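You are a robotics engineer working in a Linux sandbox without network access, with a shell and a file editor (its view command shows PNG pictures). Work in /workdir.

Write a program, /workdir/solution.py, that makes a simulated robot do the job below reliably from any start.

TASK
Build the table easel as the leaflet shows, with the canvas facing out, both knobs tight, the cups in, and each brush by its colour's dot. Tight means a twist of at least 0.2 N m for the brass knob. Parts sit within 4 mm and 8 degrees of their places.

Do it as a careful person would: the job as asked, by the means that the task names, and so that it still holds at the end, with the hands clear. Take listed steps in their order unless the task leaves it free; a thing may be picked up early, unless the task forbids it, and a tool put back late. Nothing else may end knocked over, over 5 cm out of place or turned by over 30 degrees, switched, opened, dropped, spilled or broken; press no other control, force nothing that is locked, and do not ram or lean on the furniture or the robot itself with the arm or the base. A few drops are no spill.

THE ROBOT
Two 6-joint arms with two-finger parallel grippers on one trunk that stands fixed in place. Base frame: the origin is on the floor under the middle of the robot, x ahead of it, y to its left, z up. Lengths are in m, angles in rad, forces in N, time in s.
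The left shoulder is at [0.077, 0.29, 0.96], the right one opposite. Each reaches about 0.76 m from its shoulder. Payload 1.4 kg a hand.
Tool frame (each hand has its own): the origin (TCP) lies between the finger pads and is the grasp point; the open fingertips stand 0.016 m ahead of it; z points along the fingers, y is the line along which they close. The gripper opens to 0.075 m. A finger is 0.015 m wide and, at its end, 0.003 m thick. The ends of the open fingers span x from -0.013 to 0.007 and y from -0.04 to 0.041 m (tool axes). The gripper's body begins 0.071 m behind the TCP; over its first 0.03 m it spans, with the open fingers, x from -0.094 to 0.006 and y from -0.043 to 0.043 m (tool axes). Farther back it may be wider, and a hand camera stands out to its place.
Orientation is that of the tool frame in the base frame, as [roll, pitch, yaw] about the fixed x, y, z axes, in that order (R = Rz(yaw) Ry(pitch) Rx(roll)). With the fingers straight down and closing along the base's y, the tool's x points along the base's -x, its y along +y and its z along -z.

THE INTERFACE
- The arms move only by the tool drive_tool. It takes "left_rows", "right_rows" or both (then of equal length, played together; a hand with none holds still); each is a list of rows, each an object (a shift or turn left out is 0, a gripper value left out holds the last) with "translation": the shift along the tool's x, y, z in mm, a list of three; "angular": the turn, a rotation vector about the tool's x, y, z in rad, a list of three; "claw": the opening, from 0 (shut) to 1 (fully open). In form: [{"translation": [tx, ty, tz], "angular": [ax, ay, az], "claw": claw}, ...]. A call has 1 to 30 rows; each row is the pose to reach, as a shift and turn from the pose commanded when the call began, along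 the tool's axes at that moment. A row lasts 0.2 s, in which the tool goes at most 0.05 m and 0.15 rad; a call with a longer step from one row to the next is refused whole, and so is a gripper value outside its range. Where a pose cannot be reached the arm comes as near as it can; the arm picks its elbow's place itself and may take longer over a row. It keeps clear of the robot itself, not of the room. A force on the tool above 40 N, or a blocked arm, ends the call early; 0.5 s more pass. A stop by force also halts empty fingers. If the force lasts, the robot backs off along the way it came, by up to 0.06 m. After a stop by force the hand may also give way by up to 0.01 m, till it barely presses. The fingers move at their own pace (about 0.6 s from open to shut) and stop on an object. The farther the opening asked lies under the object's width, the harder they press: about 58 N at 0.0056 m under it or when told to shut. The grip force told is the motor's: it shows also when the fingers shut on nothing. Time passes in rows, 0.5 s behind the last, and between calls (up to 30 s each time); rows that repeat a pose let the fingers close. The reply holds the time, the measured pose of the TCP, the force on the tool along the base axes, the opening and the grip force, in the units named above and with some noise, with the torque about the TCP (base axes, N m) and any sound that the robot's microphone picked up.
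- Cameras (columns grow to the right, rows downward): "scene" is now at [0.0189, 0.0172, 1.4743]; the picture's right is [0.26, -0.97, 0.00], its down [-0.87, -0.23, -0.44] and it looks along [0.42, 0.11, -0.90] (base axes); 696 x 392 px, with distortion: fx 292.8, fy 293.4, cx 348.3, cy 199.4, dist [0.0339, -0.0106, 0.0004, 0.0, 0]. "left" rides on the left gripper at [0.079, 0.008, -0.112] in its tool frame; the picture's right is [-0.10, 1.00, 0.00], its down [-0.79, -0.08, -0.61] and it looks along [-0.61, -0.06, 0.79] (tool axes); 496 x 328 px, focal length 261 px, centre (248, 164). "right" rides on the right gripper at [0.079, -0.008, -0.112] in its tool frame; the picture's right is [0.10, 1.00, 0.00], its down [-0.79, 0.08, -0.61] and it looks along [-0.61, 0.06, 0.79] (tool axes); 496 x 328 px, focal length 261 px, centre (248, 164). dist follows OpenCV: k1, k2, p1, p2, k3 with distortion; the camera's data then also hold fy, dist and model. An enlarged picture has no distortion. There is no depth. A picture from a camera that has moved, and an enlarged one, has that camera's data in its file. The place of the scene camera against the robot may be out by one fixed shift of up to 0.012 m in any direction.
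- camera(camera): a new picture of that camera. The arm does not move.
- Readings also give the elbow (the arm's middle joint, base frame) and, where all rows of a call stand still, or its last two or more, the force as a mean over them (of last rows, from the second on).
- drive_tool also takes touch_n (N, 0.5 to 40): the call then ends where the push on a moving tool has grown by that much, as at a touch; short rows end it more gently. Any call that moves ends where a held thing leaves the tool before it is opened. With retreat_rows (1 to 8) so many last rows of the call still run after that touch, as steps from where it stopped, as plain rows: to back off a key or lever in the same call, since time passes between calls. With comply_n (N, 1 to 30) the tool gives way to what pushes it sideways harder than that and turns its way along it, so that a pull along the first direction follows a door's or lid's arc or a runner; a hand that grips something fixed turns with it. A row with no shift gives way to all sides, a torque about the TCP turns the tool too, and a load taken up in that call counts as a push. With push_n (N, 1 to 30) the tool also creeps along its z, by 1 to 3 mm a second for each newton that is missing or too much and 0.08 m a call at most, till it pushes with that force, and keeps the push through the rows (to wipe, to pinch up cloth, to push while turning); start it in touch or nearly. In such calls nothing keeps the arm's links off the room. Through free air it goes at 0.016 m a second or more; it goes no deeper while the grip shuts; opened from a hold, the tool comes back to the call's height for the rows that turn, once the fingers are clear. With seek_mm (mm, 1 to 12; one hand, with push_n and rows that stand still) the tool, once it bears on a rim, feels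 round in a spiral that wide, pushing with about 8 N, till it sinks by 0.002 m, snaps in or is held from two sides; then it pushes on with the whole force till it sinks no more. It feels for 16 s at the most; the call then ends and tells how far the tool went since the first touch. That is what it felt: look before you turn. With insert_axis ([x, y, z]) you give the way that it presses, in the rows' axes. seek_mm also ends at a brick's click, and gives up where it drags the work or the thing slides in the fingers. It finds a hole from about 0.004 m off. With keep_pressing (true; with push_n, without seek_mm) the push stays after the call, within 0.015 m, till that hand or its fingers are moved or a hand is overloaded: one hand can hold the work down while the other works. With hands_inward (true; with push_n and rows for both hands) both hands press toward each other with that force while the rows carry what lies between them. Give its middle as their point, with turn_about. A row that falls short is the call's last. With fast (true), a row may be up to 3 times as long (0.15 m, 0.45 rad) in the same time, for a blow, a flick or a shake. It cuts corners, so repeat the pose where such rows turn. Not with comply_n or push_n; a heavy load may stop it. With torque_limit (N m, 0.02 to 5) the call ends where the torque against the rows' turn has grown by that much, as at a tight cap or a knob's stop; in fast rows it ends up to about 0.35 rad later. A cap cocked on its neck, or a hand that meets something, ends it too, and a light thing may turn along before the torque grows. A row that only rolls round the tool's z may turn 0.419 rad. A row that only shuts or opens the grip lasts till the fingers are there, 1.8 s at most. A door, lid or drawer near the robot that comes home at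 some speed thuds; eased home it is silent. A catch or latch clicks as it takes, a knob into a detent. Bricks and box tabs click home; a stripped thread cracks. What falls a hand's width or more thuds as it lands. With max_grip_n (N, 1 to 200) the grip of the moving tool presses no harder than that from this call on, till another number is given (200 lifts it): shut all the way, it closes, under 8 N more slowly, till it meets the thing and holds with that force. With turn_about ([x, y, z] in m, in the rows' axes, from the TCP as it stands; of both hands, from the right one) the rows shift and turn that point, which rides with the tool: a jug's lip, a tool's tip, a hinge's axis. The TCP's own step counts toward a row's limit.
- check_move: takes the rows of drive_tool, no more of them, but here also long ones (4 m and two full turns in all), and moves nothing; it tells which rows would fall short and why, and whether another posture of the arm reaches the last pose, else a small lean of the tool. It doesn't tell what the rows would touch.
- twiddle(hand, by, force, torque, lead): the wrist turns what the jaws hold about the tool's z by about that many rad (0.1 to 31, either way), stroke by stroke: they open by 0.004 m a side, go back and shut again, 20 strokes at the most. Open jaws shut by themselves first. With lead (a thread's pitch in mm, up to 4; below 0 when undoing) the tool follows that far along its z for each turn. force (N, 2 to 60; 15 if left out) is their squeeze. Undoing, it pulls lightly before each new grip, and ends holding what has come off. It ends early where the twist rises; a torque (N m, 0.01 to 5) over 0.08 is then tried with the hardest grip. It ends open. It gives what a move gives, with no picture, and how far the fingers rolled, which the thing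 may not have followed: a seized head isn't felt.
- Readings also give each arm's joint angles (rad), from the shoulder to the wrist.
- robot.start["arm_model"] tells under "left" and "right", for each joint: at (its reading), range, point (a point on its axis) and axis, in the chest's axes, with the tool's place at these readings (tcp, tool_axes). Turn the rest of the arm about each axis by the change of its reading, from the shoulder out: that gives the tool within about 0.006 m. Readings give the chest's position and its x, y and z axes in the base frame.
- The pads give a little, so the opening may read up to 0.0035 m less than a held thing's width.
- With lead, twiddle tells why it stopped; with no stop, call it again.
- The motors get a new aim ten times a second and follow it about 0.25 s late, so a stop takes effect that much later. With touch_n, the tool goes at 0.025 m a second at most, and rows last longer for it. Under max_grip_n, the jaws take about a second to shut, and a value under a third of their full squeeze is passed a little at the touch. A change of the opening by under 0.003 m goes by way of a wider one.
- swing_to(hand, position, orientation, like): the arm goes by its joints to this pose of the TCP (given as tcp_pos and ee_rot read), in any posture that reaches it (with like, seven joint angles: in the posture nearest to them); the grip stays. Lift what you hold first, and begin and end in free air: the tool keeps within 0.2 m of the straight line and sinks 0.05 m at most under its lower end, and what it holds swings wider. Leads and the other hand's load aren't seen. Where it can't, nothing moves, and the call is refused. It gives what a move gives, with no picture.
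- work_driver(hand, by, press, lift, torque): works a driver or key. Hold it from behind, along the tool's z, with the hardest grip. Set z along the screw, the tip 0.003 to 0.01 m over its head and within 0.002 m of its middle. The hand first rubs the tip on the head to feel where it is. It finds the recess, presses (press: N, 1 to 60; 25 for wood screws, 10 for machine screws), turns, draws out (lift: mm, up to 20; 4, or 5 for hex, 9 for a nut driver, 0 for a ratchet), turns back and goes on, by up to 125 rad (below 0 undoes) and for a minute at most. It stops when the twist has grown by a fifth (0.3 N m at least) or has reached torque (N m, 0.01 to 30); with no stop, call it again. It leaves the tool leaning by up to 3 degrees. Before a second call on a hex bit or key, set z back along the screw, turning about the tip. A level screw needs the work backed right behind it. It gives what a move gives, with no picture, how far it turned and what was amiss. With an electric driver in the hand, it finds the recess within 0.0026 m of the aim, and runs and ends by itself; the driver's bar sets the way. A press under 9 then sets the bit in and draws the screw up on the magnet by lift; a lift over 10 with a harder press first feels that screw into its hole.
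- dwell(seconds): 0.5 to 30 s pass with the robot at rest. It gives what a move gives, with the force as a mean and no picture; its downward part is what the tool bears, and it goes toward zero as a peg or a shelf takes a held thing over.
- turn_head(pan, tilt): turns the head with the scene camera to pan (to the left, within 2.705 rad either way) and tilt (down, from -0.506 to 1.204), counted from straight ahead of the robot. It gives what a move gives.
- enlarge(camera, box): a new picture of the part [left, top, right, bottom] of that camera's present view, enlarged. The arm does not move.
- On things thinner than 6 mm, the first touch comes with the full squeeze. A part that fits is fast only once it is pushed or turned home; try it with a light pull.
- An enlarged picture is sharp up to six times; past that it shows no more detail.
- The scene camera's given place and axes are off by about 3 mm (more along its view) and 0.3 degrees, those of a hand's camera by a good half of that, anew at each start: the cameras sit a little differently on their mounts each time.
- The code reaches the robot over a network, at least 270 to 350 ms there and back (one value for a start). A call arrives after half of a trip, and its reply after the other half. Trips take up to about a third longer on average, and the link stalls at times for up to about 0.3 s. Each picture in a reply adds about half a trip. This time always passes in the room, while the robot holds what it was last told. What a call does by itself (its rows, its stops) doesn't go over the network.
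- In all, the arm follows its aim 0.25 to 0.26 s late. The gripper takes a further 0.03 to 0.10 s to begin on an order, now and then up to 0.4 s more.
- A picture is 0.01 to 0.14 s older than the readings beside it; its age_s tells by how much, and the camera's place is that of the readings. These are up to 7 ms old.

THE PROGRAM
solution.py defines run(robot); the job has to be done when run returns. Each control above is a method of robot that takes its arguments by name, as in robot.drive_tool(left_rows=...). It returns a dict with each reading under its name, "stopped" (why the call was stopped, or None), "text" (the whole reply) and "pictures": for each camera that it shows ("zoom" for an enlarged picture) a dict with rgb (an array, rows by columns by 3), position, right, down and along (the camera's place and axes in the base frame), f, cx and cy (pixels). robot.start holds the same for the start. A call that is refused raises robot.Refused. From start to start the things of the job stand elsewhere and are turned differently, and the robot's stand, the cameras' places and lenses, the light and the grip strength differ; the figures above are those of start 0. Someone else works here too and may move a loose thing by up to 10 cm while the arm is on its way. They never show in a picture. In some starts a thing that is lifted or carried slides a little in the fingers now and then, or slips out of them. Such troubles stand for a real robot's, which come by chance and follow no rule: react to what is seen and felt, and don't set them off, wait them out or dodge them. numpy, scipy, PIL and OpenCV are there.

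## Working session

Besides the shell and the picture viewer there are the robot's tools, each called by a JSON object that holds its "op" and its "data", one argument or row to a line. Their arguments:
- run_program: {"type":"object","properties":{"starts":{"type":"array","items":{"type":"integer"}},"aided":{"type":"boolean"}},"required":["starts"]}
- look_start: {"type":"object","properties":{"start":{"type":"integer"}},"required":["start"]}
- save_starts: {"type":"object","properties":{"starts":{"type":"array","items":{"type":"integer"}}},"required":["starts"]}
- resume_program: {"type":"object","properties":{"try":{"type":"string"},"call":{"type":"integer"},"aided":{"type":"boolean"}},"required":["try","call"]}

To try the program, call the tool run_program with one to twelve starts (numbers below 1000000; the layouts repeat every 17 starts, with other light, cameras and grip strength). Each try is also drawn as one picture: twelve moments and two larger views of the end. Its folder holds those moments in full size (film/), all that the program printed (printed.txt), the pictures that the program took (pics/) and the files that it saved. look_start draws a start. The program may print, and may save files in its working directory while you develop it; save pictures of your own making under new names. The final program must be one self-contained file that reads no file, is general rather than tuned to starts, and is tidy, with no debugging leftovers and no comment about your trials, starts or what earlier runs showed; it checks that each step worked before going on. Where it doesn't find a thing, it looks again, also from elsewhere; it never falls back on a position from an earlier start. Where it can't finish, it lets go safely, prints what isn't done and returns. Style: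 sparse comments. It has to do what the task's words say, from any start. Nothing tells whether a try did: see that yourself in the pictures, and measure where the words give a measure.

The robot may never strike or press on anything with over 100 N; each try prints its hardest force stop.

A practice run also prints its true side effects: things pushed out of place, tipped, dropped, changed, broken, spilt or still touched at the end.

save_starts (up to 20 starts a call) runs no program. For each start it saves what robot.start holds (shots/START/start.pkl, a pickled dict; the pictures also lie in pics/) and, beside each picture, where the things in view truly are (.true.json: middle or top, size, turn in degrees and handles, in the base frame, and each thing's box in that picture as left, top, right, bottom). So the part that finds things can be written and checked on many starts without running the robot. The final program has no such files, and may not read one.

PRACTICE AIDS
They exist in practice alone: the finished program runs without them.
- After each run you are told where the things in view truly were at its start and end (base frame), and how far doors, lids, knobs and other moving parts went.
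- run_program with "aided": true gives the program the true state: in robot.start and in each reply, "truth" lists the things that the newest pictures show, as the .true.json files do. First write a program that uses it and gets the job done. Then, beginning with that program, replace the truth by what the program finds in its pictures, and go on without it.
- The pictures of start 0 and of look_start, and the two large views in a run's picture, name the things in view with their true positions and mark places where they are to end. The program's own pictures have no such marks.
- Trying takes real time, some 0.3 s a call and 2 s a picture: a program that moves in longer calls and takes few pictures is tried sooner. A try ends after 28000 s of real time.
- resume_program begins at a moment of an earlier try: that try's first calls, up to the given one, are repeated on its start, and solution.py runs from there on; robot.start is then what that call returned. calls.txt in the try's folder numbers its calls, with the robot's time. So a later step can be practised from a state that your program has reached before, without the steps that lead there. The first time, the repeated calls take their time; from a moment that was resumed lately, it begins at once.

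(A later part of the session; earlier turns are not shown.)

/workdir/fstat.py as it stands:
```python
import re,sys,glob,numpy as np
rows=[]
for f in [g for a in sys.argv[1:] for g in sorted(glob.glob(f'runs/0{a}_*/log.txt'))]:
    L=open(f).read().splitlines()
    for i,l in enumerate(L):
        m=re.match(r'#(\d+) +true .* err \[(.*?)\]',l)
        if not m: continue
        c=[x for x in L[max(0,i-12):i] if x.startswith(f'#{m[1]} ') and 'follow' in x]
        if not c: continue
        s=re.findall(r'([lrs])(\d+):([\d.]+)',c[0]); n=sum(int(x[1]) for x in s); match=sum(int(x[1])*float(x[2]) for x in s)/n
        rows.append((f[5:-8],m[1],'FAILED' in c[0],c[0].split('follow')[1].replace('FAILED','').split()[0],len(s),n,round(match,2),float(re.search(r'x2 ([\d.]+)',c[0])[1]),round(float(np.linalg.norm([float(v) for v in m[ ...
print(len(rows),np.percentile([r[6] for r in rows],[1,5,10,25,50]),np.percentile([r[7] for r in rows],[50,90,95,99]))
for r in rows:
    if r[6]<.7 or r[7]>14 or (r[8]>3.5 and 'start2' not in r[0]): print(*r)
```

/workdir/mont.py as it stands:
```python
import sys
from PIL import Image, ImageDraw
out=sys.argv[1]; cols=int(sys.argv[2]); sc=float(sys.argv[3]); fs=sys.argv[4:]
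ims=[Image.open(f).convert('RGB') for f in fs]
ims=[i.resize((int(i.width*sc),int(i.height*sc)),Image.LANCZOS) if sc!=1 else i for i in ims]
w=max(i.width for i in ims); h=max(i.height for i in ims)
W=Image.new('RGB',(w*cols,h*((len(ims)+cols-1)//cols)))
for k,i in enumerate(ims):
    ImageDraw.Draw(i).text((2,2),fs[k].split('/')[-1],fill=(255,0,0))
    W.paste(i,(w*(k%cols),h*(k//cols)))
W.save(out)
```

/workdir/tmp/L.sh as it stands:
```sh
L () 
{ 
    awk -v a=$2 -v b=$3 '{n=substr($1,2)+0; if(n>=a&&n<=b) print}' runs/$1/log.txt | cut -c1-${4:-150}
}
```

```bash
cd /workdir && R=runs/021_start; python mont.py tmp/a.png 3 1 ${R}22/ov/0250r.png ${R}22/ov/0246s.png ${R}22/ov/0280l.png ${R}18/ov/0580r.png ${R}23/ov/0598l.png ${R}18/ov/0573s.png; cat src/e_vision.py
```

```text
from d_models import *  #dev


# ---------------------------------------------------------------- pictures and edge fitting

GAMMA = 2.0
LINEAR = (255 * (np.arange(256) / 255) ** GAMMA).astype(np.float32)
MIX = np.array([[0.3, 0.5, 0.2], [0.8, -0.8, 0], [0.25, 0.25, -0.5]], np.float32)


PAINTS = {  # hue, saturation and value, once the mat has been balanced to MAT_COLOUR
    'pink': ((312, 359), (0.22, 1), (50, 999)), 'teal': ((166, 196), (0.35, 1), (30, 999)),
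    'walnut': ((0, 48), (0.17, 0.62), (15, 128)), 'white': ((0, 360), (0, 0.14), (105, 999)),
    'brass': ((35, 68), (0.55, 1), (35, 200)), 'wood': ((24, 44), (0.26, 0.63), (55, 999)),
    'red': ((-14, 17), (0.5, 1), (50, 999)), 'yellow': ((46, 66), (0.55, 1), (85, 999)),
    'green': ((75, 128), (0.4, 1), (40, 999)), 'blue': ((198, 240), (0.35, 1), (45, 999))}
MAT_COLOUR = np.array([105, 130, 115])


class View:
    """A picture without distortion. It is placed where its eye is now believed to be."""

    def __init__(self, picture, eye):
        self.eye, self.rgb = eye, np.ascontiguousarray(picture['rgb'], np.uint8)
        self.f, self.c = picture['f'], np.array([picture['cx'], picture['cy']]) - 0.5
        if picture.get('dist') is not None:
            K = np.array([[self.f, 0, self.c[0]], [0, picture.get('fy', self.f), self.c[1]], [0, 0, 1]])
            square = np.array([[self.f, 0, self.c[0]], [0, self.f, self.c[1]], [0, 0, 1]])
            self.rgb = cv2.undistort(self.rgb, K, np.array(picture['dist'], float), None, square)
        u, _, vt = np.linalg.svd(np.array([picture['right'], picture['down'], picture['along']], float).T)
        self.told = pose(picture['position'], u @ vt)
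        self.size = np.array(self.rgb.shape[1::-1])
        self._tones = self._distances = self._hsv = None

    @property
    def T(self):
        return self.eye.camera

    def project(self, X, T=None):
        P = apply(inv(self.T if T is None else T), X)
        return P[..., :2] / np.maximum(P[..., 2:], 1e-3) * self.f + self.c

    def inside(self, uv, margin=3):
        return ((uv > margin) & (uv < self.size - 1 - margin)).all(-1)

    def ray(self, uv):
        uv = (np.asarray(uv, float) - self.c) / self.f
        return unit(np.concatenate([uv, np.ones_like(uv[..., :1])], -1) @ self.T[:3, :3].T)

    def on_level(self, uv, z):
        ray = self.ray(uv)
        return self.T[:3, 3] + ray * (z - self.T[2, 3]) / np.minimum(ray[..., 2:], -1e-3)

    def painted(self, paint):
        if self._hsv is None:
            balanced = cv2.GaussianBlur((self.rgb * self.eye.gains).astype(np.float32), (0, 0), 0.8)
            self._hsv = cv2.cvtColor(balanced, cv2.COLOR_RGB2HSV)
        (h0, h1), (s0, s1), (v0, v1) = PAINTS[paint]
        h, s, v = np.moveaxis(self._hsv, 2, 0)
        return ((h - h0) % 360 <= h1 - h0) & (s >= s0) & (s <= s1) & (v >= v0) & (v <= v1)

    def pixels(self, uv):
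        u, v = np.moveaxis(np.clip(uv + 0.5, 0, self.size - 1).astype(np.int32), -1, 0)
        return v, u

    def tones(self):
        """Brightness and two colour differences, in linear light."""
        if self._tones is None:
            self._tones = cv2.transform(cv2.GaussianBlur(LINEAR[self.rgb], (0, 0), 0.7), MIX)
        return self._tones

    def distances(self):
        """For eight directions, each pixel's distance from the nearest edge that runs that way."""
        if self._distances is None:
            tones = cv2.transform(cv2.GaussianBlur(self.rgb.astype(np.float32), (0, 0), 1.0), MIX)
            gx, gy = cv2.Sobel(tones, -1, 1, 0), cv2.Sobel(tones, -1, 0, 1)
            best = (gx * gx + gy * gy).argmax(2)[..., None]
            scale = 1000 / (tones[..., 0] + 50)
            gx, gy = (np.take_along_axis(g, best, 2)[..., 0] * scale for g in (gx, gy))
            edge = cv2.Canny(gx.astype(np.int16), gy.astype(np.int16), 130, 220, L2gradient=True) > 0
            way = np.arctan2(gy, gx) / math.pi * 8
            maps = [edge & (np.abs((way - k + 4) % 8 - 4) < 0.95) for k in range(8)]
            self._distances = np.stack([cv2.distanceTransform((~m).astype(np.uint8), cv2.DIST_L2, 3) for m in maps])
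            self._distances[:, [0, -1], :] = self._distances[:, :, [0, -1]] = 99
            np.minimum(self._distances, 99, out=self._distances)
        return self._distances

    def crossings(self, uv, normal, reach):
        """Along each normal: the offsets of the edges met and their strengths (0 to 1)."""
        d = np.arange(-reach - 2, reach + 3, dtype=np.float32)
        line = 0
        for t in (-1.5, 0, 1.5):
            p = uv + t * normal[:, ::-1] * [1, -1]
            xy = (p[:, None] + d[None, :, None] * normal[:, None]).astype(np.float32)
            line = line + cv2.remap(self.tones(), xy, None, cv2.INTER_LINEAR, borderMode=cv2.BORDER_REPLICATE) / 3
        g = np.linalg.norm(line[:, 2:] - line[:, :-2], axis=2)
        a, b, c = g[:, :-2], g[:, 1:-1], g[:, 2:]
        peak = (b > a) & (b >= c)
        offset = d[2:-2] + np.where(peak, (c - a) / np.maximum(2 * (2 * b - a - c), 1e-6), 0)
        level = (np.maximum(line[:, 2:-2, 0], 0.5) / 255) ** (1 / GAMMA)
        contrast = (b / (GAMMA * level ** (GAMMA - 1) * (255 * level + 50) * 0.07)) ** 3
        return offset, peak * contrast / (1 + contrast)


def unhidden(eye, X, blockers):
    keep = np.ones(len(X), bool)
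    for shape, T, grow in blockers:
        if keep.any():
            back = inv(T)
            keep[keep] = ~shape.hides(apply(back, eye), apply(back, X[keep]), grow)
    return keep


def in_the_way(eye, middle, radius, blockers):
    """Those blockers that may stand between the eye and a ball."""
    if not blockers:
        return []
    offsets = np.array([apply(T, s.middle) for s, T, _ in blockers]) - eye
    ray = middle - eye
    along = np.clip(offsets @ ray / (ray @ ray), 0, 1)
    apart = np.linalg.norm(offsets - along[:, None] * ray, axis=1) - along * radius
    return [b for b, d in zip(blockers, apart) if d < b[0].radius + 0.015]


def way_of(normal):
    return np.round(np.arctan2(normal[:, 1], normal[:, 0]) / math.pi * 8).astype(int) % 8


class Sight:
    """A shape in a view. The unknowns x (unit normal beforehand) nudge it by moves @ x, the camera by sways @ x.
    Riders are blockers that are given in the camera's frame."""

    def __init__(self, view, shape, T, moves, sways, blockers=(), riders=(), thing=None):
        self.view, self.shape, self.T, self.moves, self.sways = view, shape, T, moves, sways
        self.blockers = in_the_way(view.T[:3, 3], apply(T, shape.middle), shape.radius, blockers)
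        self.riders, self.thing = riders, thing

    def shown(self, X, C):
        keep = self.view.inside(self.view.project(X, C)) & ((X - C[:3, 3]) @ C[:3, 2] > 0.03)
        keep[keep] = unhidden(C[:3, 3], X[keep], [(s, C @ T, grow) for s, T, grow in self.riders] + self.blockers)
        return keep

    def colours(self, x):
        """For each painted spot in sight, whether the picture has its colour."""
        C, T = nudged(self.view.T, self.sways @ x), nudged(self.T, self.moves @ x)
        eye = apply(inv(T), C[:3, 3])
        X, normal = self.shape.spots[:, :3], self.shape.spots[:, 3:]
        keep = ((unit(eye - X) * normal).sum(1) > 0.4) & ~self.shape.hides(eye, X, -0.3 * MM)
        keep &= self.shown(apply(T, X), C)
        X, paints = apply(T, X[keep]), self.shape.paints[keep]
        hits = [self.view.painted(p)[self.view.pixels(self.view.project(X[paints == p], C))] for p in set(paints)]
        return np.concatenate(hits + [[]])

    def prepare(self, x, step):
        view = self.view
        C, T = nudged(view.T, self.sways @ x), nudged(self.T, self.moves @ x)
        eye = C[:3, 3]
        X, tangent, index = self.shape.sample(apply(inv(T), eye), step / view.f)
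        X, tangent = apply(T, X), tangent @ T[:3, :3].T
        keep = self.shown(X, C)
        self.X, tangent, self.index = X[keep], tangent[keep] @ C[:3, :3], index[keep]
        P = (self.X - eye) @ C[:3, :3]
        flat = P[:, :2] / P[:, 2:]
        self.uv = flat * view.f + view.c
        self.normal = unit(tangent[:, :2] - flat * tangent[:, 2:])[:, ::-1] * [1, -1]
        faces = self.shape.edges[self.index]
        outward = unit(faces[:, 6:9] + faces[:, 9:12]) @ T[:3, :3].T * np.hypot(0.15 * MM, 0.3 * P[:, 2:] / view.f)
        rates, self.swell = [], 0
        for k in (0, 1):
            g = (C[:3, k] - flat[:, k:k + 1] * C[:3, 2]) * view.f / P[:, 2:]
            self.swell = self.swell + (g * outward).sum(1) * self.normal[:, k]
            rates.append(np.hstack([g, np.cross(self.X - T[:3, 3], g)]) @ self.moves
                         - np.hstack([g, np.cross(self.X - eye, g)]) @ self.sways)
        self.rates = np.stack(rates, 1)
        self.J = (self.rates * self.normal[:, :, None]).sum(1)
        sight = apply(inv(T), eye) - faces[:, :3]
        bevel = (np.minimum((faces[:, 6:9] * sight).sum(1), (faces[:, 9:12] * sight).sum(1)) > 0) & (faces[:, 13] >= 0)
        shared = np.bincount(self.index)[self.index] * np.where(bevel, 0.8, 0.03)
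        self.trust = 1 / (0.8 + len(P) / 150 + shared)


def search(sights, x, rng, tries=1500):
    """Coarse search for the unknowns, by annealed sampling on the edge maps. Gives distinct candidates."""
    for s in sights:
        s.prepare(x, 5)
    total = sum(len(s.uv) for s in sights)
    if total < 6:
        return [x]
    stride = total // 260 + 1
    parts = []
    for s in sights:
        if len(s.uv):
            way = way_of(s.normal[::stride])
            parts.append((s.view, s.uv[::stride].astype(np.float32), s.rates[::stride].astype(np.float32), way))
    count = sum(len(p[1]) for p in parts)
    J = np.vstack([s.J for s in sights])
    gains, basis = np.linalg.eigh(J.T @ J / len(J))
    gains = np.sqrt(np.maximum(gains, 1e-9))

    def score(xs, width):
        hits = 0
        for view, uv, rates, way in parts:
            d = (xs - x).T.astype(np.float32)
            u = np.clip(uv[:, :1] + rates[:, 0] @ d + 0.5, 0, view.size[0] - 1).astype(np.int32)
            v = np.clip(uv[:, 1:] + rates[:, 1] @ d + 0.5, 0, view.size[1] - 1).astype(np.int32)
            hits = hits + (1 / (1 + (view.distances()[way[:, None], v, u] / width) ** 2)).sum(0)
        return hits / count - 0.004 * (xs * xs).sum(1)

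    width = float(np.clip(gains.max() / 4, 2, 9))
    xs = x + (rng.normal(size=(tries, len(x))) * np.where(gains > width / 2, 1.3, 0.3)) @ basis.T
    xs[0] = x
    while True:
        xs = xs[np.argsort(-score(xs, width))[:300]]
        seen = (xs @ basis) * gains
        chosen, free = [], np.ones(len(xs), bool)
        while free.any() and len(chosen) < 12:
            chosen.append(int(free.argmax()))
            free &= np.linalg.norm(seen - seen[chosen[-1]], axis=1) > max(width * 0.7, 2)
        xs = xs[chosen]
        if width < 1.6:
            return list(xs[:3])
        steps = rng.normal(size=(len(xs), 50, len(x))) * np.minimum(0.35 * width / gains, 0.6)
        steps[:, 0] = 0
        xs = (xs[:, None] + steps @ basis.T).reshape(-1, len(x))
        width *= 0.75


def refine(sights, x, widths=(3.0, 1.5, 0.9), step=4):
    """Robust least squares on the edges near the outline. Gives x, its covariance and a score.
    In each sight the shape may look a little swollen or shrunk."""
    n, score = len(x), 0.0
    x = np.append(x, np.zeros(len(sights)))
    H = np.eye(len(x))
    for width in widths:
        found = []
        for s, own in zip(sights, np.eye(len(sights))):
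            s.prepare(x[:n], step)
            s.match = np.zeros(len(s.uv))
            if len(s.uv):
                found.append((s, np.hstack([s.J, np.outer(s.swell, own)]),
                              *s.view.crossings(s.uv, s.normal, int(2.5 * width + 2))))
        if not found:
            break
        J, offset, strength = (np.vstack([f[k] for f in found]) for k in (1, 2, 3))
        trust = np.concatenate([s.trust for s, *_ in found])
        start = x * (np.arange(len(x)) < n)
        for w in (width, width, 0.8 * width, 0.7 * width):
            miss = offset - (J @ (x - start))[:, None]
            like = strength * np.exp(-0.5 * (miss / w) ** 2)
            share = like / (like.sum(1, keepdims=True) + 0.15)
            H = np.eye(len(x)) + (J.T * (share.sum(1) * trust)) @ J
            x = x + np.linalg.solve(H, J.T @ ((share * miss).sum(1) * trust) - x)
        match = (np.minimum(2 * strength, 1) * np.exp(-0.5 * (offset - (J @ (x - start))[:, None]) ** 2)).max(1)
        score = match.mean() - 0.004 * x @ x
        for s, b in zip(sights, x[n:]):  #dev
            s.b = b  #dev
        for s, *_ in found:
            s.match, match = match[:len(s.J)], match[len(s.J):]
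    return x[:n], np.linalg.inv(H)[:n, :n], score


class Fit:
    """The unknowns that best explain some sights; match is the share of the outline that lies on edges."""

    def __init__(self, sights, tries=1500):
        x = np.zeros(sights[0].moves.shape[1])
        if tries:
            starts = search(sights, x, np.random.default_rng(0), tries)
            x = max((refine(sights, s, (2.5, 1.2), 7) for s in starts), key=lambda r: r[2])[0]
        self.x, self.cov, _ = refine(sights, x, (1.5, 0.9) if tries else (3.0, 1.5, 0.9))
        self.sights = sights
        match = np.concatenate([s.match for s in sights])
        self.count, self.match = len(match), match.sum() / max(len(match), 1)

    def colour(self):
        hits = np.concatenate([s.colours(self.x) for s in self.sights])
        return (hits.sum() + 1.5) / (len(hits) + 2)

    def evidence(self):
        return self.count * (self.match - 0.45 - 0.5 * (1 - self.colour()) ** 2) - self.x @ self.xTraceback (most recent call last):
  File "/workdir/mont.py", line 4, in <module>
    ims=[Image.open(f).convert('RGB') for f in fs]
         ~~~~~~~~~~^^^
    fp = builtins.open(filename, "rb")
FileNotFoundError: [Errno 2] No such file or directory: 'runs/021_start22/ov/0280l.png'
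```

View /workdir/tmp/a.png

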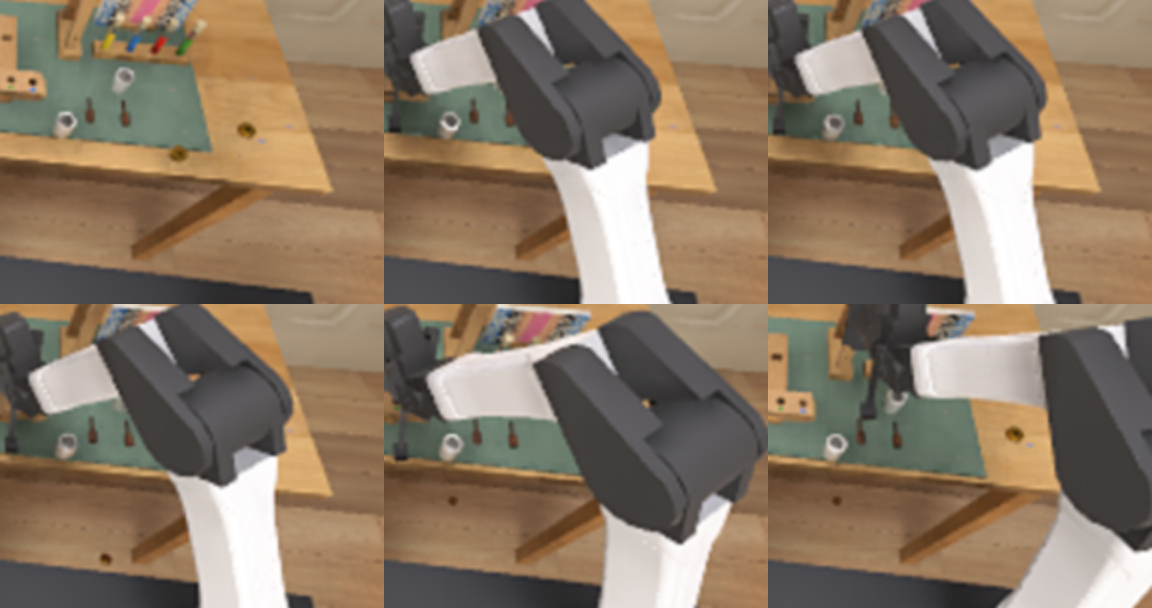

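```bash
cd /workdir && R=runs/021_start; python mont.py tmp/a.png 3 1 ${R}22/ov/0250r.png ${R}22/ov/0279l.png ${R}22/ov/0284l.png  ${R}18/ov/0580r.png ${R}23/ov/0598l.png ${R}18/ov/0573s.png
```

```text
(no output)
```

View /workdir/tmp/a.png

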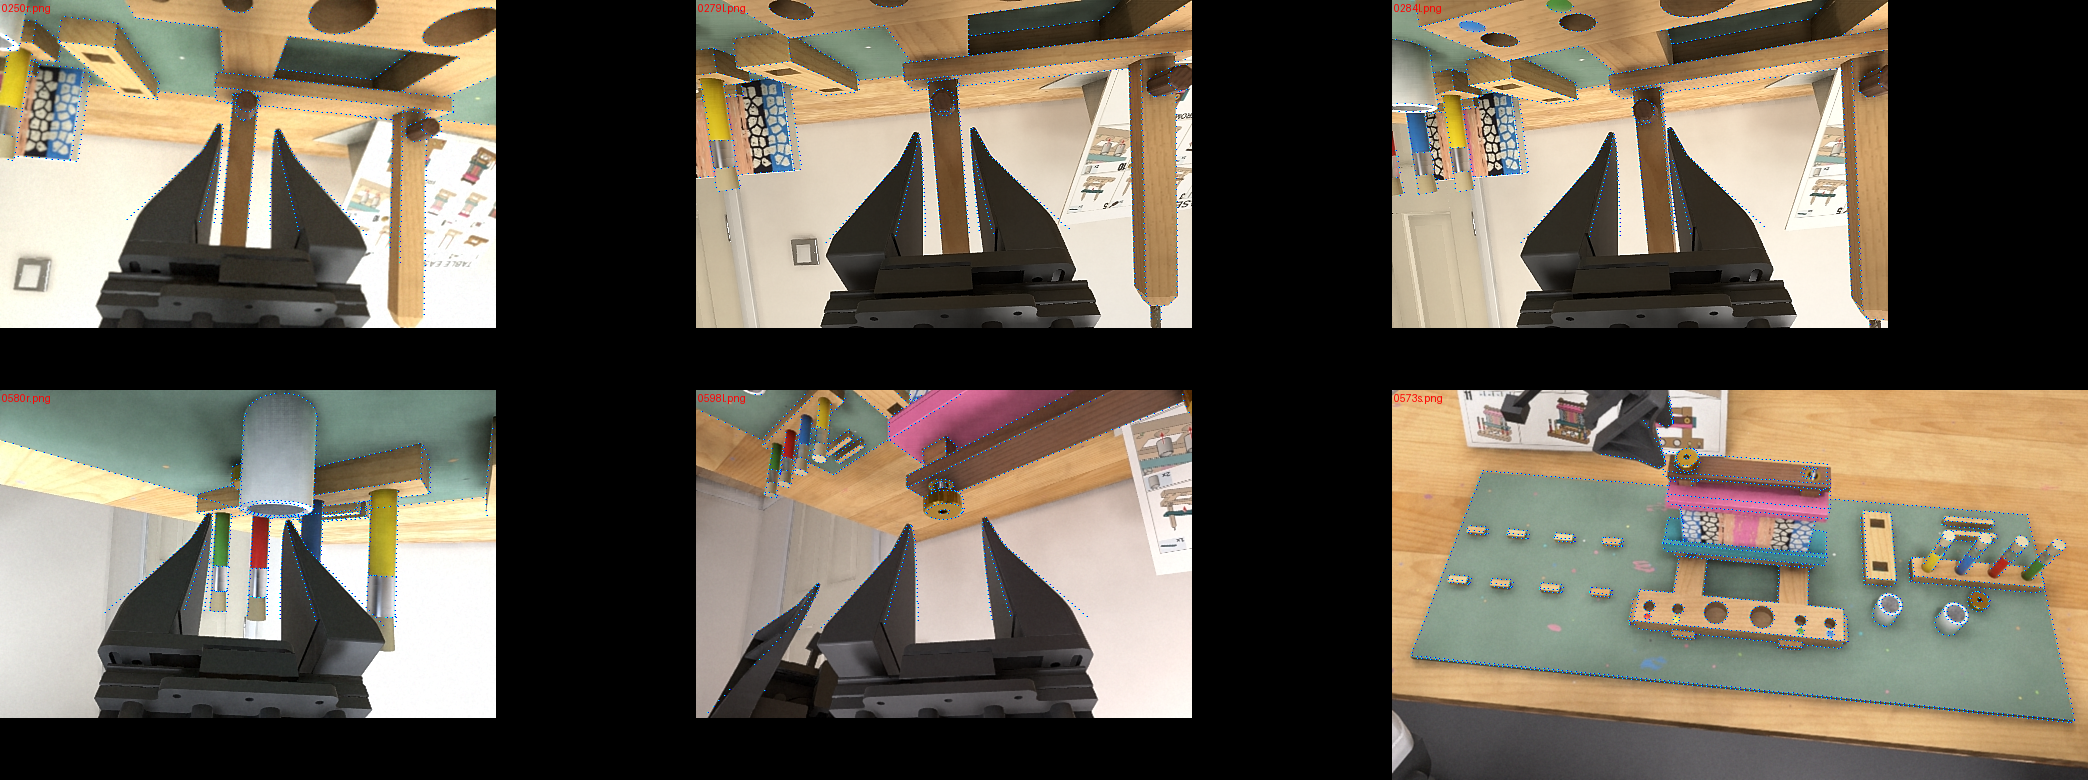

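```bash
cd /workdir && . tmp/L.sh; L 021_start22 736 883 170 | grep -vE " reach|  orient|follow base|route|follow (upright|canvas|clamp|rail|knob)" ; echo; L 021_start19 880 906 | grep -vE " reach|  orient|follow base|route"
```

```text
#736   follow cup r80:0.72/-0.1 s0:0.00/0.0 l96:0.81/0.2 col 0.48 x2 0.34 [0.0 0.2 -0.0 0.9 -0.8 -0.1]
#736      true [-96.0 31.0 48.0] err [-0.5 -0.4 0.3] tilt 0.4/0
#736   in? False 20.18 [-3.8 0.2 0.0 -5.7 3.5 14.0]
#740   follow cup r79:0.74/0.6 s0:0.00/0.0 l95:0.83/0.4 col 0.52 x2 0.65 [0.3 0.1 -0.2 1.9 -3.3 0.1]
#740      true [-94.0 30.0 51.0] err [-0.1 0.0 0.7] tilt 0.3/0
#740   hover 23.57 [-1.4 -0.4 0.0 -4.6 3.0 1.6]
#741   rub 14.80 1.00 left 14.19 [-0.9 -0.8 0.0 -5.7 7.1 2.8] F [-2.5 -2.3 1.1] lag [2.3 3.7 0.9 7.5 -3.7 -4.4]
#742   rub 10.19 2.00 left 8.19 [-1.6 -0.2 0.0 -5.4 3.0 4.3] F [-1.1 -1.9 1.2] lag [-0.8 7.5 -0.8 29.7 4.4 -5.6]
#743   rub 4.19 3.00 left -0.74 [-1.4 -0.5 0.0 -12.6 10.2 1.9] F [-2.2 -3.1 1.1] lag [2.0 0.8 11.9 38.4 6.9 -2.9]
#744   rub -3.00 3.00 left -0.55 [-1.6 0.9 0.0 -11.9 4.8 8.1] F [-1.9 -2.8 4.0] lag [-2.2 21.4 7.4 32.9 8.2 -9.1]
#745   rub -3.00 6.00 left -0.98 [-2.3 1.0 0.0 -8.6 9.1 8.2] F [-2.1 -3.8 5.4] lag [1.3 38.1 18.0 63.6 11.2 -3.0]
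#746   rub -3.00 9.00 left -1.03 [-2.5 0.1 0.0 -15.8 10.2 9.3] F [0.5 1.5 9.1] lag [0.0 52.5 34.4 90.1 21.0 -7.3]
#747   relax -0.26 [-1.7 -0.3 0.0 -18.7 8.5 5.2] F [-0.2 -0.9 -1.5] lag [-0.2 3.6 4.9 -0.5 5.7 0.9]
#750   follow cup r51:0.63/-0.6 s0:0.00/0.0 l53:0.80/0.5 col 0.34 x2 1.16 [-0.2 0.4 0.2 0.8 6.7 -0.1]
#750      true [-93.0 30.0 28.0] err [-0.3 0.0 0.8] tilt 1.3/1
#750   in? True 0.67 [-0.8 -0.6 0.0 -18.6 14.2 4.3]
#754   follow cup r57:0.86/0.2 s0:0.00/0.0 col 0.72 x2 1.37 [0.2 -0.4 -0.8 14.9 -21.2 0.2]
#754      true [-93.0 29.0 28.0] err [-0.5 0.4 -0.0] tilt 0.5/0
#754 RESULT cup [-0.6 -1.0 -0.1 -3.8 -7.1 4.4]
#754 STEP 15 right cup real 3043 cpu 108
#755   detour 1 [0, np.int64(164)] [1.8 1.6] 1737
#755   detour 4 [0, np.int64(215)] [4.0 2.2] 2512
#755   detour 5 [0, np.int64(201)] [3.8 1.4] 2684
#755   detour 6 [0, np.int64(26)] [4.9 1.2] 2812
#755 PLAN right 1.76 [6.9 0.0 30.8] z [-1.2 1.2 -9.8] jaws 46.00 seat 0.00 STAGE
#762   follow cup r80:0.80/-0.2 col 0.96 x2 0.84 [-0.4 0.4 0.1 -0.3 -5.9 7.5]
#762      true [-214.0 -177.0 6.0] err [-1.1 -0.6 -0.1] tilt 91.2/91
#766 gripped 29.00 30.00 53.70 [-0.3 -0.2 0.1]
#767   lift [-2.6 -1.3 0.1 -4.8 2.6 -2.0]
#768   follow cup r65:0.84/-0.1 col 0.42 x2 1.27 [1.2 0.1 -1.4 0.3 17.4 3.5]
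#768      true [-216.0 -178.0 41.0] err [-0.7 -0.5 -0.1] tilt 90.3/90
#772   follow cup r64:0.79/0.4 s62:0.95/-0.7 col 0.65 x2 3.90 [0.5 0.0 -0.0 2.3 2.9 1.4]
#772      true [-131.0 -300.0 49.0] err [-0.8 -0.1 0.2] tilt 89.6/90
#773   rub -1.00 0.70 left 0.53 [-0.9 0.3 0.0 -3.1 -1.6 -2.0] F [-1.4 -0.5 1.0] lag [-2.5 11.9 -1.4 -5.1 1.5 3.8]
#774   relax 0.57 [-1.2 0.6 0.0 -3.3 0.7 -3.2] F [1.1 -0.3 -0.3] lag [-1.6 0.8 0.6 -2.2 0.3 2.6]
#778   follow cup r81:0.79/-0.6 s108:0.83/-0.7 col 0.99 x2 2.70 [-1.1 0.3 1.8 -3.8 -3.8 0.9]
#778      true [-131.0 -300.0 15.0] err [-1.2 0.9 2.1] tilt 90.4/91
#778 RESULT cup [-2.3 0.9 2.4 -7.1 -3.1 -2.4]
#779 PLAN right 1.61 [7.3 0.0 39.3] z [6.1 -3.5 -7.1] jaws 46.00 seat 0.00 0
#782   follow cup r84:0.80/-1.7 col 0.97 x2 1.39 [-0.2 -0.1 -1.0 1.6 1.6 1.9]
#782      true [-131.0 -300.0 15.0] err [-1.5 0.8 1.1] tilt 90.4/91
#784 gripped 28.70 30.00 54.30 [-1.0 0.2 0.9]
#785   lift [-0.8 0.1 -0.0 1.0 5.0 0.8]
#786   follow cup r68:0.73/-1.0 col 0.41 x2 9.97 [1.3 -1.0 -6.2 89.4 90.7 4.9]
#786      true [-132.0 -301.0 50.0] err [-0.7 0.1 -2.8] tilt 82.9/90
#790   follow cup r67:0.77/-1.1 col 0.59 x2 1.26 [0.7 -0.6 -0.3 2.8 2.8 0.7]
#790      true [-134.0 -300.0 119.0] err [-0.7 -0.6 -2.4] tilt 82.4/89
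#794   follow cup r66:0.73/-0.5 s0:0.00/0.0 col 0.41 x2 0.15 [0.4 -0.2 -0.1 1.5 1.6 1.5]
#794      true [-133.0 -297.0 53.0] err [0.3 -1.1 -2.3] tilt 90.2/98
#795   rub -1.00 0.70 left -2.01 [-3.2 0.2 0.0 4.1 13.1 2.8] F [-1.7 -0.1 3.3] lag [-0.0 9.3 2.4 -15.8 0.7 1.0]
#796   relax -2.21 [-3.4 1.0 0.0 6.2 12.1 1.8] F [-0.4 0.3 0.5] lag [-3.5 -0.1 1.1 -3.1 2.3 7.5]
#798 SETBACK right cup right hand would fall short: row 14, 15 (row 14: joint 6 at its end (1 is at the shoulder); short by 0.035 m and 2.775 rad; another posture of the 
#799 PLAN left 1.65 [5.9 0.0 40.4] z [4.1 4.1 -8.2] jaws 46.00 seat 0.00 0
#807   follow cup l65:0.69/-1.1 col 0.75 x2 0.98 [-0.9 -0.1 1.4 6.1 6.3 -13.0]
#807      true [-135.0 -299.0 15.0] err [-1.2 1.3 0.7] tilt 89.2/91
#809 follow FAILED cup l69:0.68/-0.6 col 0.25 x2 3.03 [0.0 0.0 0.0 0.0 0.0 0.0]
#809      true [-135.0 -299.0 15.0] err [-1.3 1.3 0.7] tilt 89.1/91
#810 SETBACK right cup it is not where it was
#819 follow FAILED cup s125:0.49/-0.8 col 0.89 x2 0.21 [0.0 0.0 0.0 0.0 0.0 0.0]
#820 follow FAILED cup s125:0.49/-0.7 col 0.89 x2 0.36 [0.0 0.0 0.0 0.0 0.0 0.0]
#821   follow cup s124:0.83/-0.4 col 0.98 x2 0.01 [0.1 -0.1 -0.2 0.2 0.2 0.1]
#821 PLAN right 2.00 [-8.3 0.0 37.8] z [5.8 5.8 -5.7] jaws 46.00 seat 0.00 0
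#822 SETBACK right cup right hand would fall short: row 15, 16, 17, 18, 19, 20, 21 (row 15: joint 6 at its end (1 is at the shoulder); short by 0.01 m and 2.094 rad; anot
#823   follow cup s42:0.81/-0.6 col 0.98 x2 0.45 [-0.0 -0.1 -0.2 -1.3 -1.3 0.5]
#823 PLAN left 2.27 [5.9 0.0 40.4] z [4.1 4.1 -8.2] jaws 46.00 seat 0.00 0
#827   follow cup l65:0.73/-1.3 col 0.75 x2 1.53 [-1.6 1.3 1.7 4.0 4.0 -6.5]
#827      true [-135.0 -299.0 15.0] err [-1.4 1.0 0.7] tilt 89.9/91
#829 follow FAILED cup l68:0.60/-1.0 col 0.31 x2 0.71 [0.0 0.0 0.0 0.0 0.0 0.0]
#829      true [-135.0 -299.0 15.0] err [-1.4 1.0 0.7] tilt 89.9/91
#830 SETBACK right cup it is not where it was
#841   follow cup s124:0.84/-0.5 col 0.98 x2 0.03 [0.2 -0.2 -0.4 0.3 0.3 0.1]
#841 PLAN right 2.45 [7.3 0.0 39.3] z [6.1 -3.5 -7.1] jaws 46.00 seat 0.00 0
#844   follow cup r84:0.77/-0.9 col 0.97 x2 0.42 [-1.1 0.5 0.9 1.2 1.2 0.4]
#844      true [-135.0 -299.0 15.0] err [-1.1 0.3 0.5] tilt 90.1/91
#846 gripped 28.70 30.00 54.00 [-0.7 -0.3 1.2]
#847   lift [-1.9 -1.0 -1.6 -2.5 6.0 1.1]
#848   follow cup r67:0.73/-0.7 col 0.47 x2 8.51 [0.9 -0.6 -5.3 89.1 91.9 5.1]
#848      true [-137.0 -300.0 48.0] err [-0.6 -0.7 -2.5] tilt 82.8/90
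#852   follow cup r67:0.80/-0.8 col 0.59 x2 0.93 [0.6 -0.5 -0.3 2.8 2.9 0.6]
#852      true [-140.0 -301.0 117.0] err [0.8 -1.1 -2.5] tilt 82.4/90
#856 follow FAILED cup r67:0.74/-0.4 s0:0.00/0.0 col 0.22 x2 0.08 [0.0 0.0 0.0 0.0 0.0 0.0]
#856      true [-138.0 -296.0 52.0] err [0.0 -1.4 -2.1] tilt 90.4/98
#856 follow FAILED cup r76:0.67/-0.2 s0:0.00/0.0 col 0.22 x2 0.69 [0.0 0.0 0.0 0.0 0.0 0.0]
#858 SETBACK right cup it is not seen in the hand
#859 PLAN left 2.19 [3.3 0.0 41.0] z [2.4 2.4 -9.4] jaws 46.00 seat 0.00 0
#867 follow FAILED cup l83:0.34/-0.4 col 0.21 x2 9.08 [0.0 0.0 0.0 0.0 0.0 0.0]
#867      true [-137.0 -298.0 15.0] err [-1.0 0.6 34.9] tilt 90.4/90
#868 SETBACK right cup it is not where it was
#878 follow FAILED cup s125:0.50/-0.7 col 0.89 x2 0.06 [0.0 0.0 0.0 0.0 0.0 0.0]
#879 follow FAILED cup s125:0.50/-0.6 col 0.89 x2 0.06 [0.0 0.0 0.0 0.0 0.0 0.0]
#880   follow cup s124:0.85/-0.4 col 0.98 x2 0.01 [0.1 -0.1 -0.2 0.2 0.2 0.1]
#880 PLAN right 2.72 [-7.9 0.0 38.7] z [5.4 5.4 -6.4] jaws 46.00 seat 0.00 0
#881 SETBACK right cup right hand would fall short: row 15, 16, 17, 18, 19, 20, 21, 22 (row 15: joint 6 at its end (1 is at the shoulder); short by 0.01 m and 2.112 rad; 
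#881 GAVE UP right cup
#882   follow cup s42:0.82/-0.6 col 0.98 x2 0.40 [-0.0 -0.1 -0.2 -1.0 -1.0 0.7]
#883 FINAL easel upright[-2.0 -69.0 119.0]1 ledge peg[-3.0 70.0 58.0]94 easel upright[-1.0 70.0 119.0]1 ledge peg[-5.0 -70.0 58.0]94 bottom brace[1.0 0.0 34.0]0 canvas le

#881   follow yellow r48:0.93/0.2 s17:0.89/-0.1 col 0.85 x2 0.58 [-0.1 -0.8 0.1 -3.7 -1.9 0.0]
#881      true [-127.0 76.0 95.0] err [33.1 2.1 0.2] tilt 0.5/1
#881   doubt 0.25
#884   follow yellow r48:0.90/0.2 s17:0.94/0.0 col 0.75 x2 0.23 [-0.0 -0.1 0.1 -1.3 -0.1 -0.0]
#884      true [-127.0 76.0 86.0] err [33.5 1.9 0.0] tilt 0.1/1
#884   hover 24.88 [-0.3 -1.5 0.0 -1.0 1.6 0.2]
#885   rub 14.80 1.00 left 11.40 [-1.1 0.2 0.0 0.8 5.4 2.5] F [-6.0 -4.7 0.6] lag [-0.2 5.5 -0.7 16.6 -8.3 0.2]
#886   rub 7.40 2.00 left 2.37 [-0.0 -0.4 0.0 -4.5 2.2 3.7] F [-4.8 -2.5 -0.8] lag [-2.4 7.3 6.1 27.5 -4.9 -5.4]
#887   rub -1.63 3.00 left -0.63 [-0.3 -0.1 0.0 -1.6 4.6 4.2] F [-4.4 -4.3 4.8] lag [-0.8 25.9 12.3 25.9 -15.0 -1.2]
#888   rub -3.00 3.00 left -0.77 [0.5 0.4 0.0 4.6 -0.1 4.3] F [-7.1 -5.1 5.6] lag [-0.5 30.9 5.7 34.4 -14.4 -1.9]
#889   rub -3.00 6.00 left -1.36 [0.5 0.3 0.0 4.6 4.4 0.7] F [-5.7 -4.0 8.3] lag [-0.2 45.6 26.7 52.7 -25.2 2.2]
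#890   rub -3.00 9.00 left -2.18 [0.0 0.2 0.0 8.2 1.0 8.0] F [-5.6 -2.8 11.0] lag [-0.2 68.6 26.2 93.4 -39.9 -7.2]
#891   relax -0.24 [-1.1 0.8 0.0 10.4 1.5 8.6] F [-2.2 -1.7 0.3] lag [-1.4 10.8 -1.4 5.6 -4.0 2.0]
#893 follow FAILED yellow r29:0.94/0.4 s2:1.00/0.0 col 0.25 x2 0.03 [0.0 0.0 0.0 0.0 0.0 0.0]
#893      true [-127.0 76.0 62.0] err [33.0 2.0 0.2] tilt 0.7/0
#893 follow FAILED yellow r29:0.95/0.3 s2:1.00/0.0 col 0.25 x2 0.00 [0.0 0.0 0.0 0.0 0.0 0.0]
#896 SETBACK yellow brush it is not seen in the hand
#897 STEP 18 green brush real 3685 cpu 179
#898 PLAN right 1.78 [-1.3 0.0 53.5] z [5.6 3.2 -7.7] jaws 30.00 seat 0.00 0
#902   follow green r83:0.88/-0.8 col 0.91 x2 0.08 [-0.1 0.1 0.1 -0.5 -0.1 0.0]
#902      true [-29.0 -393.0 53.0] err [35.0 3.3 -0.2] tilt 0.4/0
#905 gripped 12.90 14.00 54.90 [-2.5 0.6 1.0]
#906   lift [-0.8 -0.4 0.1 3.7 7.3 -0.7]
```

```bash
cd /workdir && R=runs/021_start; python - <<'EOF'
import cv2,numpy as np
R='runs/021_start'
fs=['22/ov/0748r','22/ov/0782r','22/ov/0786r','22/ov/0809l','22/ov/0855r','19/ov/0892r','23/ov/0598l','22/ov/0768r']
c=[cv2.resize(cv2.imread(R+f+'.png')[50:200,170:330],None,fx=3,fy=3,interpolation=cv2.INTER_CUBIC) for f in fs]
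cv2.imwrite('tmp/a.png',np.vstack([np.hstack(c[:4]),np.hstack(c[4:])]))
EOF
cat dev.py; python fstat.py 21 | head -50
```

```text
import sys, pickle, time
sys.path.insert(0,'/workdir/src')
import numpy as np
np.set_printoptions(precision=4,suppress=True,linewidth=170)
class Rec:
    """records every call and reply"""
    def __init__(s, robot):
        s._r=robot; s.truths=[]; s.start=robot.start; s.Refused=robot.Refused
        s._f=open('calls.pkl','wb'); pickle.dump(('start',{},robot.start),s._f); s.n=0
    def __getattr__(s,name):
        def call(**kw):
            s.n+=1
            try: r=getattr(s._r,name)(**kw)
            except s.Refused as e:
                pickle.dump((name,kw,str(e)),s._f); s._f.flush(); raise
            r2=dict(r)
            if r.get('pictures'): s.truths=s.truths[-2:]+[(s.n,r.get('truth') or [])]
            if r.get('pictures'):
                import cv2
                r2['pictures']={k:dict(p,rgb=cv2.imencode('.png',p['rgb'])[1].tobytes()) for k,p in r['pictures'].items()}
            pickle.dump((name,kw,r2),s._f); s._f.flush()
            return r
        return call
def rundir(run):
    import glob
    a=str(run).split('_'); return sorted(glob.glob(f'/workdir/runs/{int(a[0]):03d}_start'+(a[1] if len(a)>1 else '*')) or glob.glob(f'/workdir/runs/{int(a[0]):03d}_*'))[0]
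def load(run):
    import glob,cv2
    f=open(rundir(run)+'/calls.pkl','rb'); out=[]
    while True:
        try: c=pickle.load(f)
        except EOFError: return out
        if isinstance(c[2],dict):
            for p in c[2].get('pictures',{}).values():
                if isinstance(p['rgb'],bytes): p['rgb']=cv2.imdecode(np.frombuffer(p['rgb'],np.uint8),1)
        out.append(c)
def draw(view, items, sc=2, T=None, blockers=(), step=3):
    """items: (shape,T) list"""
    import cv2
    from e_vision import Sight
    im=cv2.resize(view.rgb,None,fx=sc,fy=sc,interpolation=cv2.INTER_CUBIC)
    for k,(sh,Tb) in enumerate(items):
        s=Sight(view,sh,Tb,np.zeros((6,1)),blockers=list(blockers)+[(a,b,-0.0003) for j,(a,b) in enumerate(items) if j!=k]); s.prepare(np.zeros(1),step)
        for u,v in (s.uv+0.5)*sc-0.5:
            im[int(round(v)),int(round(u))]=(0,0,255); im[int(round(v)),int(round(u))+1]=(0,255,255)
    return im
def save(name,ims,cols=2):
    import cv2
    if not isinstance(ims,list): ims=[ims]
    h=max(i.shape[0] for i in ims); w=max(i.shape[1] for i in ims); cols=min(cols,len(ims))
    W=np.zeros((h*((len(ims)+cols-1)//cols),w*cols,3),np.uint8)
    for k,i in enumerate(ims): W[h*(k//cols):h*(k//cols)+i.shape[0],w*(k%cols):w*(k%cols)+i.shape[1]]=i
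    cv2.imwrite(f'/workdir/tmp/{name}.png',W[:,:,::-1])
481 [0.624 0.73  0.77  0.84  0.89 ] [ 0.53   2.97   4.52  10.072]
021_start18 58 False upright 2 52 0.83 0.17 5.8
021_start18 260 False peg 2 70 0.64 2.17 0.4
021_start18 746 False cup 2 96 0.67 0.15 0.4
021_start19 101 False upright 1 102 0.99 0.25 34.2
021_start19 106 False upright 1 51 0.98 0.14 34.2
021_start19 110 False upright 2 51 0.92 0.03 32.9
021_start19 113 False upright 1 78 0.89 0.28 32.6
021_start19 114 False upright 1 107 0.87 0.65 33.1
021_start19 117 False upright 1 51 0.85 0.46 32.8
021_start19 118 False upright 1 74 0.89 0.65 32.9
021_start19 123 False upright 3 144 0.87 0.3 33.5
021_start19 133 False upright 3 110 0.89 0.23 33.3
021_start19 137 False upright 2 98 0.99 0.08 32.8
021_start19 145 False upright 1 103 0.99 0.76 34.5
021_start19 149 False upright 1 52 0.98 0.06 33.8
021_start19 153 False upright 2 84 0.89 0.41 33.8
021_start19 156 False upright 1 78 0.8 0.28 34.1
021_start19 157 False upright 1 111 0.75 5.19 34.4
021_start19 161 False upright 3 236 0.8 6.82 34.1
021_start19 171 False upright 3 147 0.81 1.25 34.4
021_start19 175 False upright 2 105 0.99 0.15 34.4
021_start19 182 False brace 1 103 0.91 0.11 32.2
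021_start19 188 False brace 1 127 0.95 0.35 32.5
021_start19 193 False brace 2 330 0.89 0.89 34.0
021_start19 199 False brace 2 348 0.9 2.07 33.6
021_start19 204 False brace 1 142 0.87 0.04 33.6
021_start19 210 False brace 1 128 0.86 0.75 34.1
021_start19 214 False brace 2 318 0.79 0.19 34.4
021_start19 218 False brace 2 325 0.81 0.13 34.2
021_start19 231 False brace 2 109 0.87 0.54 34.4
021_start19 235 False brace 2 192 0.84 0.07 34.3
021_start19 244 False peg 1 28 0.95 0.16 34.5
021_start19 253 False peg 2 36 0.92 0.53 33.7
021_start19 257 False peg 2 38 0.93 0.42 33.7
021_start19 264 False upright 2 129 0.9 2.44 33.2
021_start19 268 False peg 2 41 0.72 1.19 34.1
021_start19 272 False peg 1 30 0.92 0.04 34.0
021_start19 276 False peg 1 18 0.91 0.03 35.8
021_start19 280 False peg 2 50 0.93 0.24 34.7
021_start19 283 False peg 2 51 0.9 0.05 34.6
021_start19 292 False peg 2 17 0.85 0.1 34.4
021_start19 296 False peg 2 60 0.82 1.64 34.6
021_start19 303 False ledge 1 110 0.98 0.74 31.9
021_start19 307 False ledge 1 142 0.95 0.56 32.6
021_start19 311 False ledge 2 411 0.95 1.28 34.4
021_start19 316 False ledge 2 420 0.95 0.54 34.6
021_start19 328 False ledge 2 323 0.92 0.87 33.9
021_start19 332 False ledge 2 368 0.91 1.15 34.4
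021_start19 342 False canvas 1 83 0.88 0.17 35.3
```

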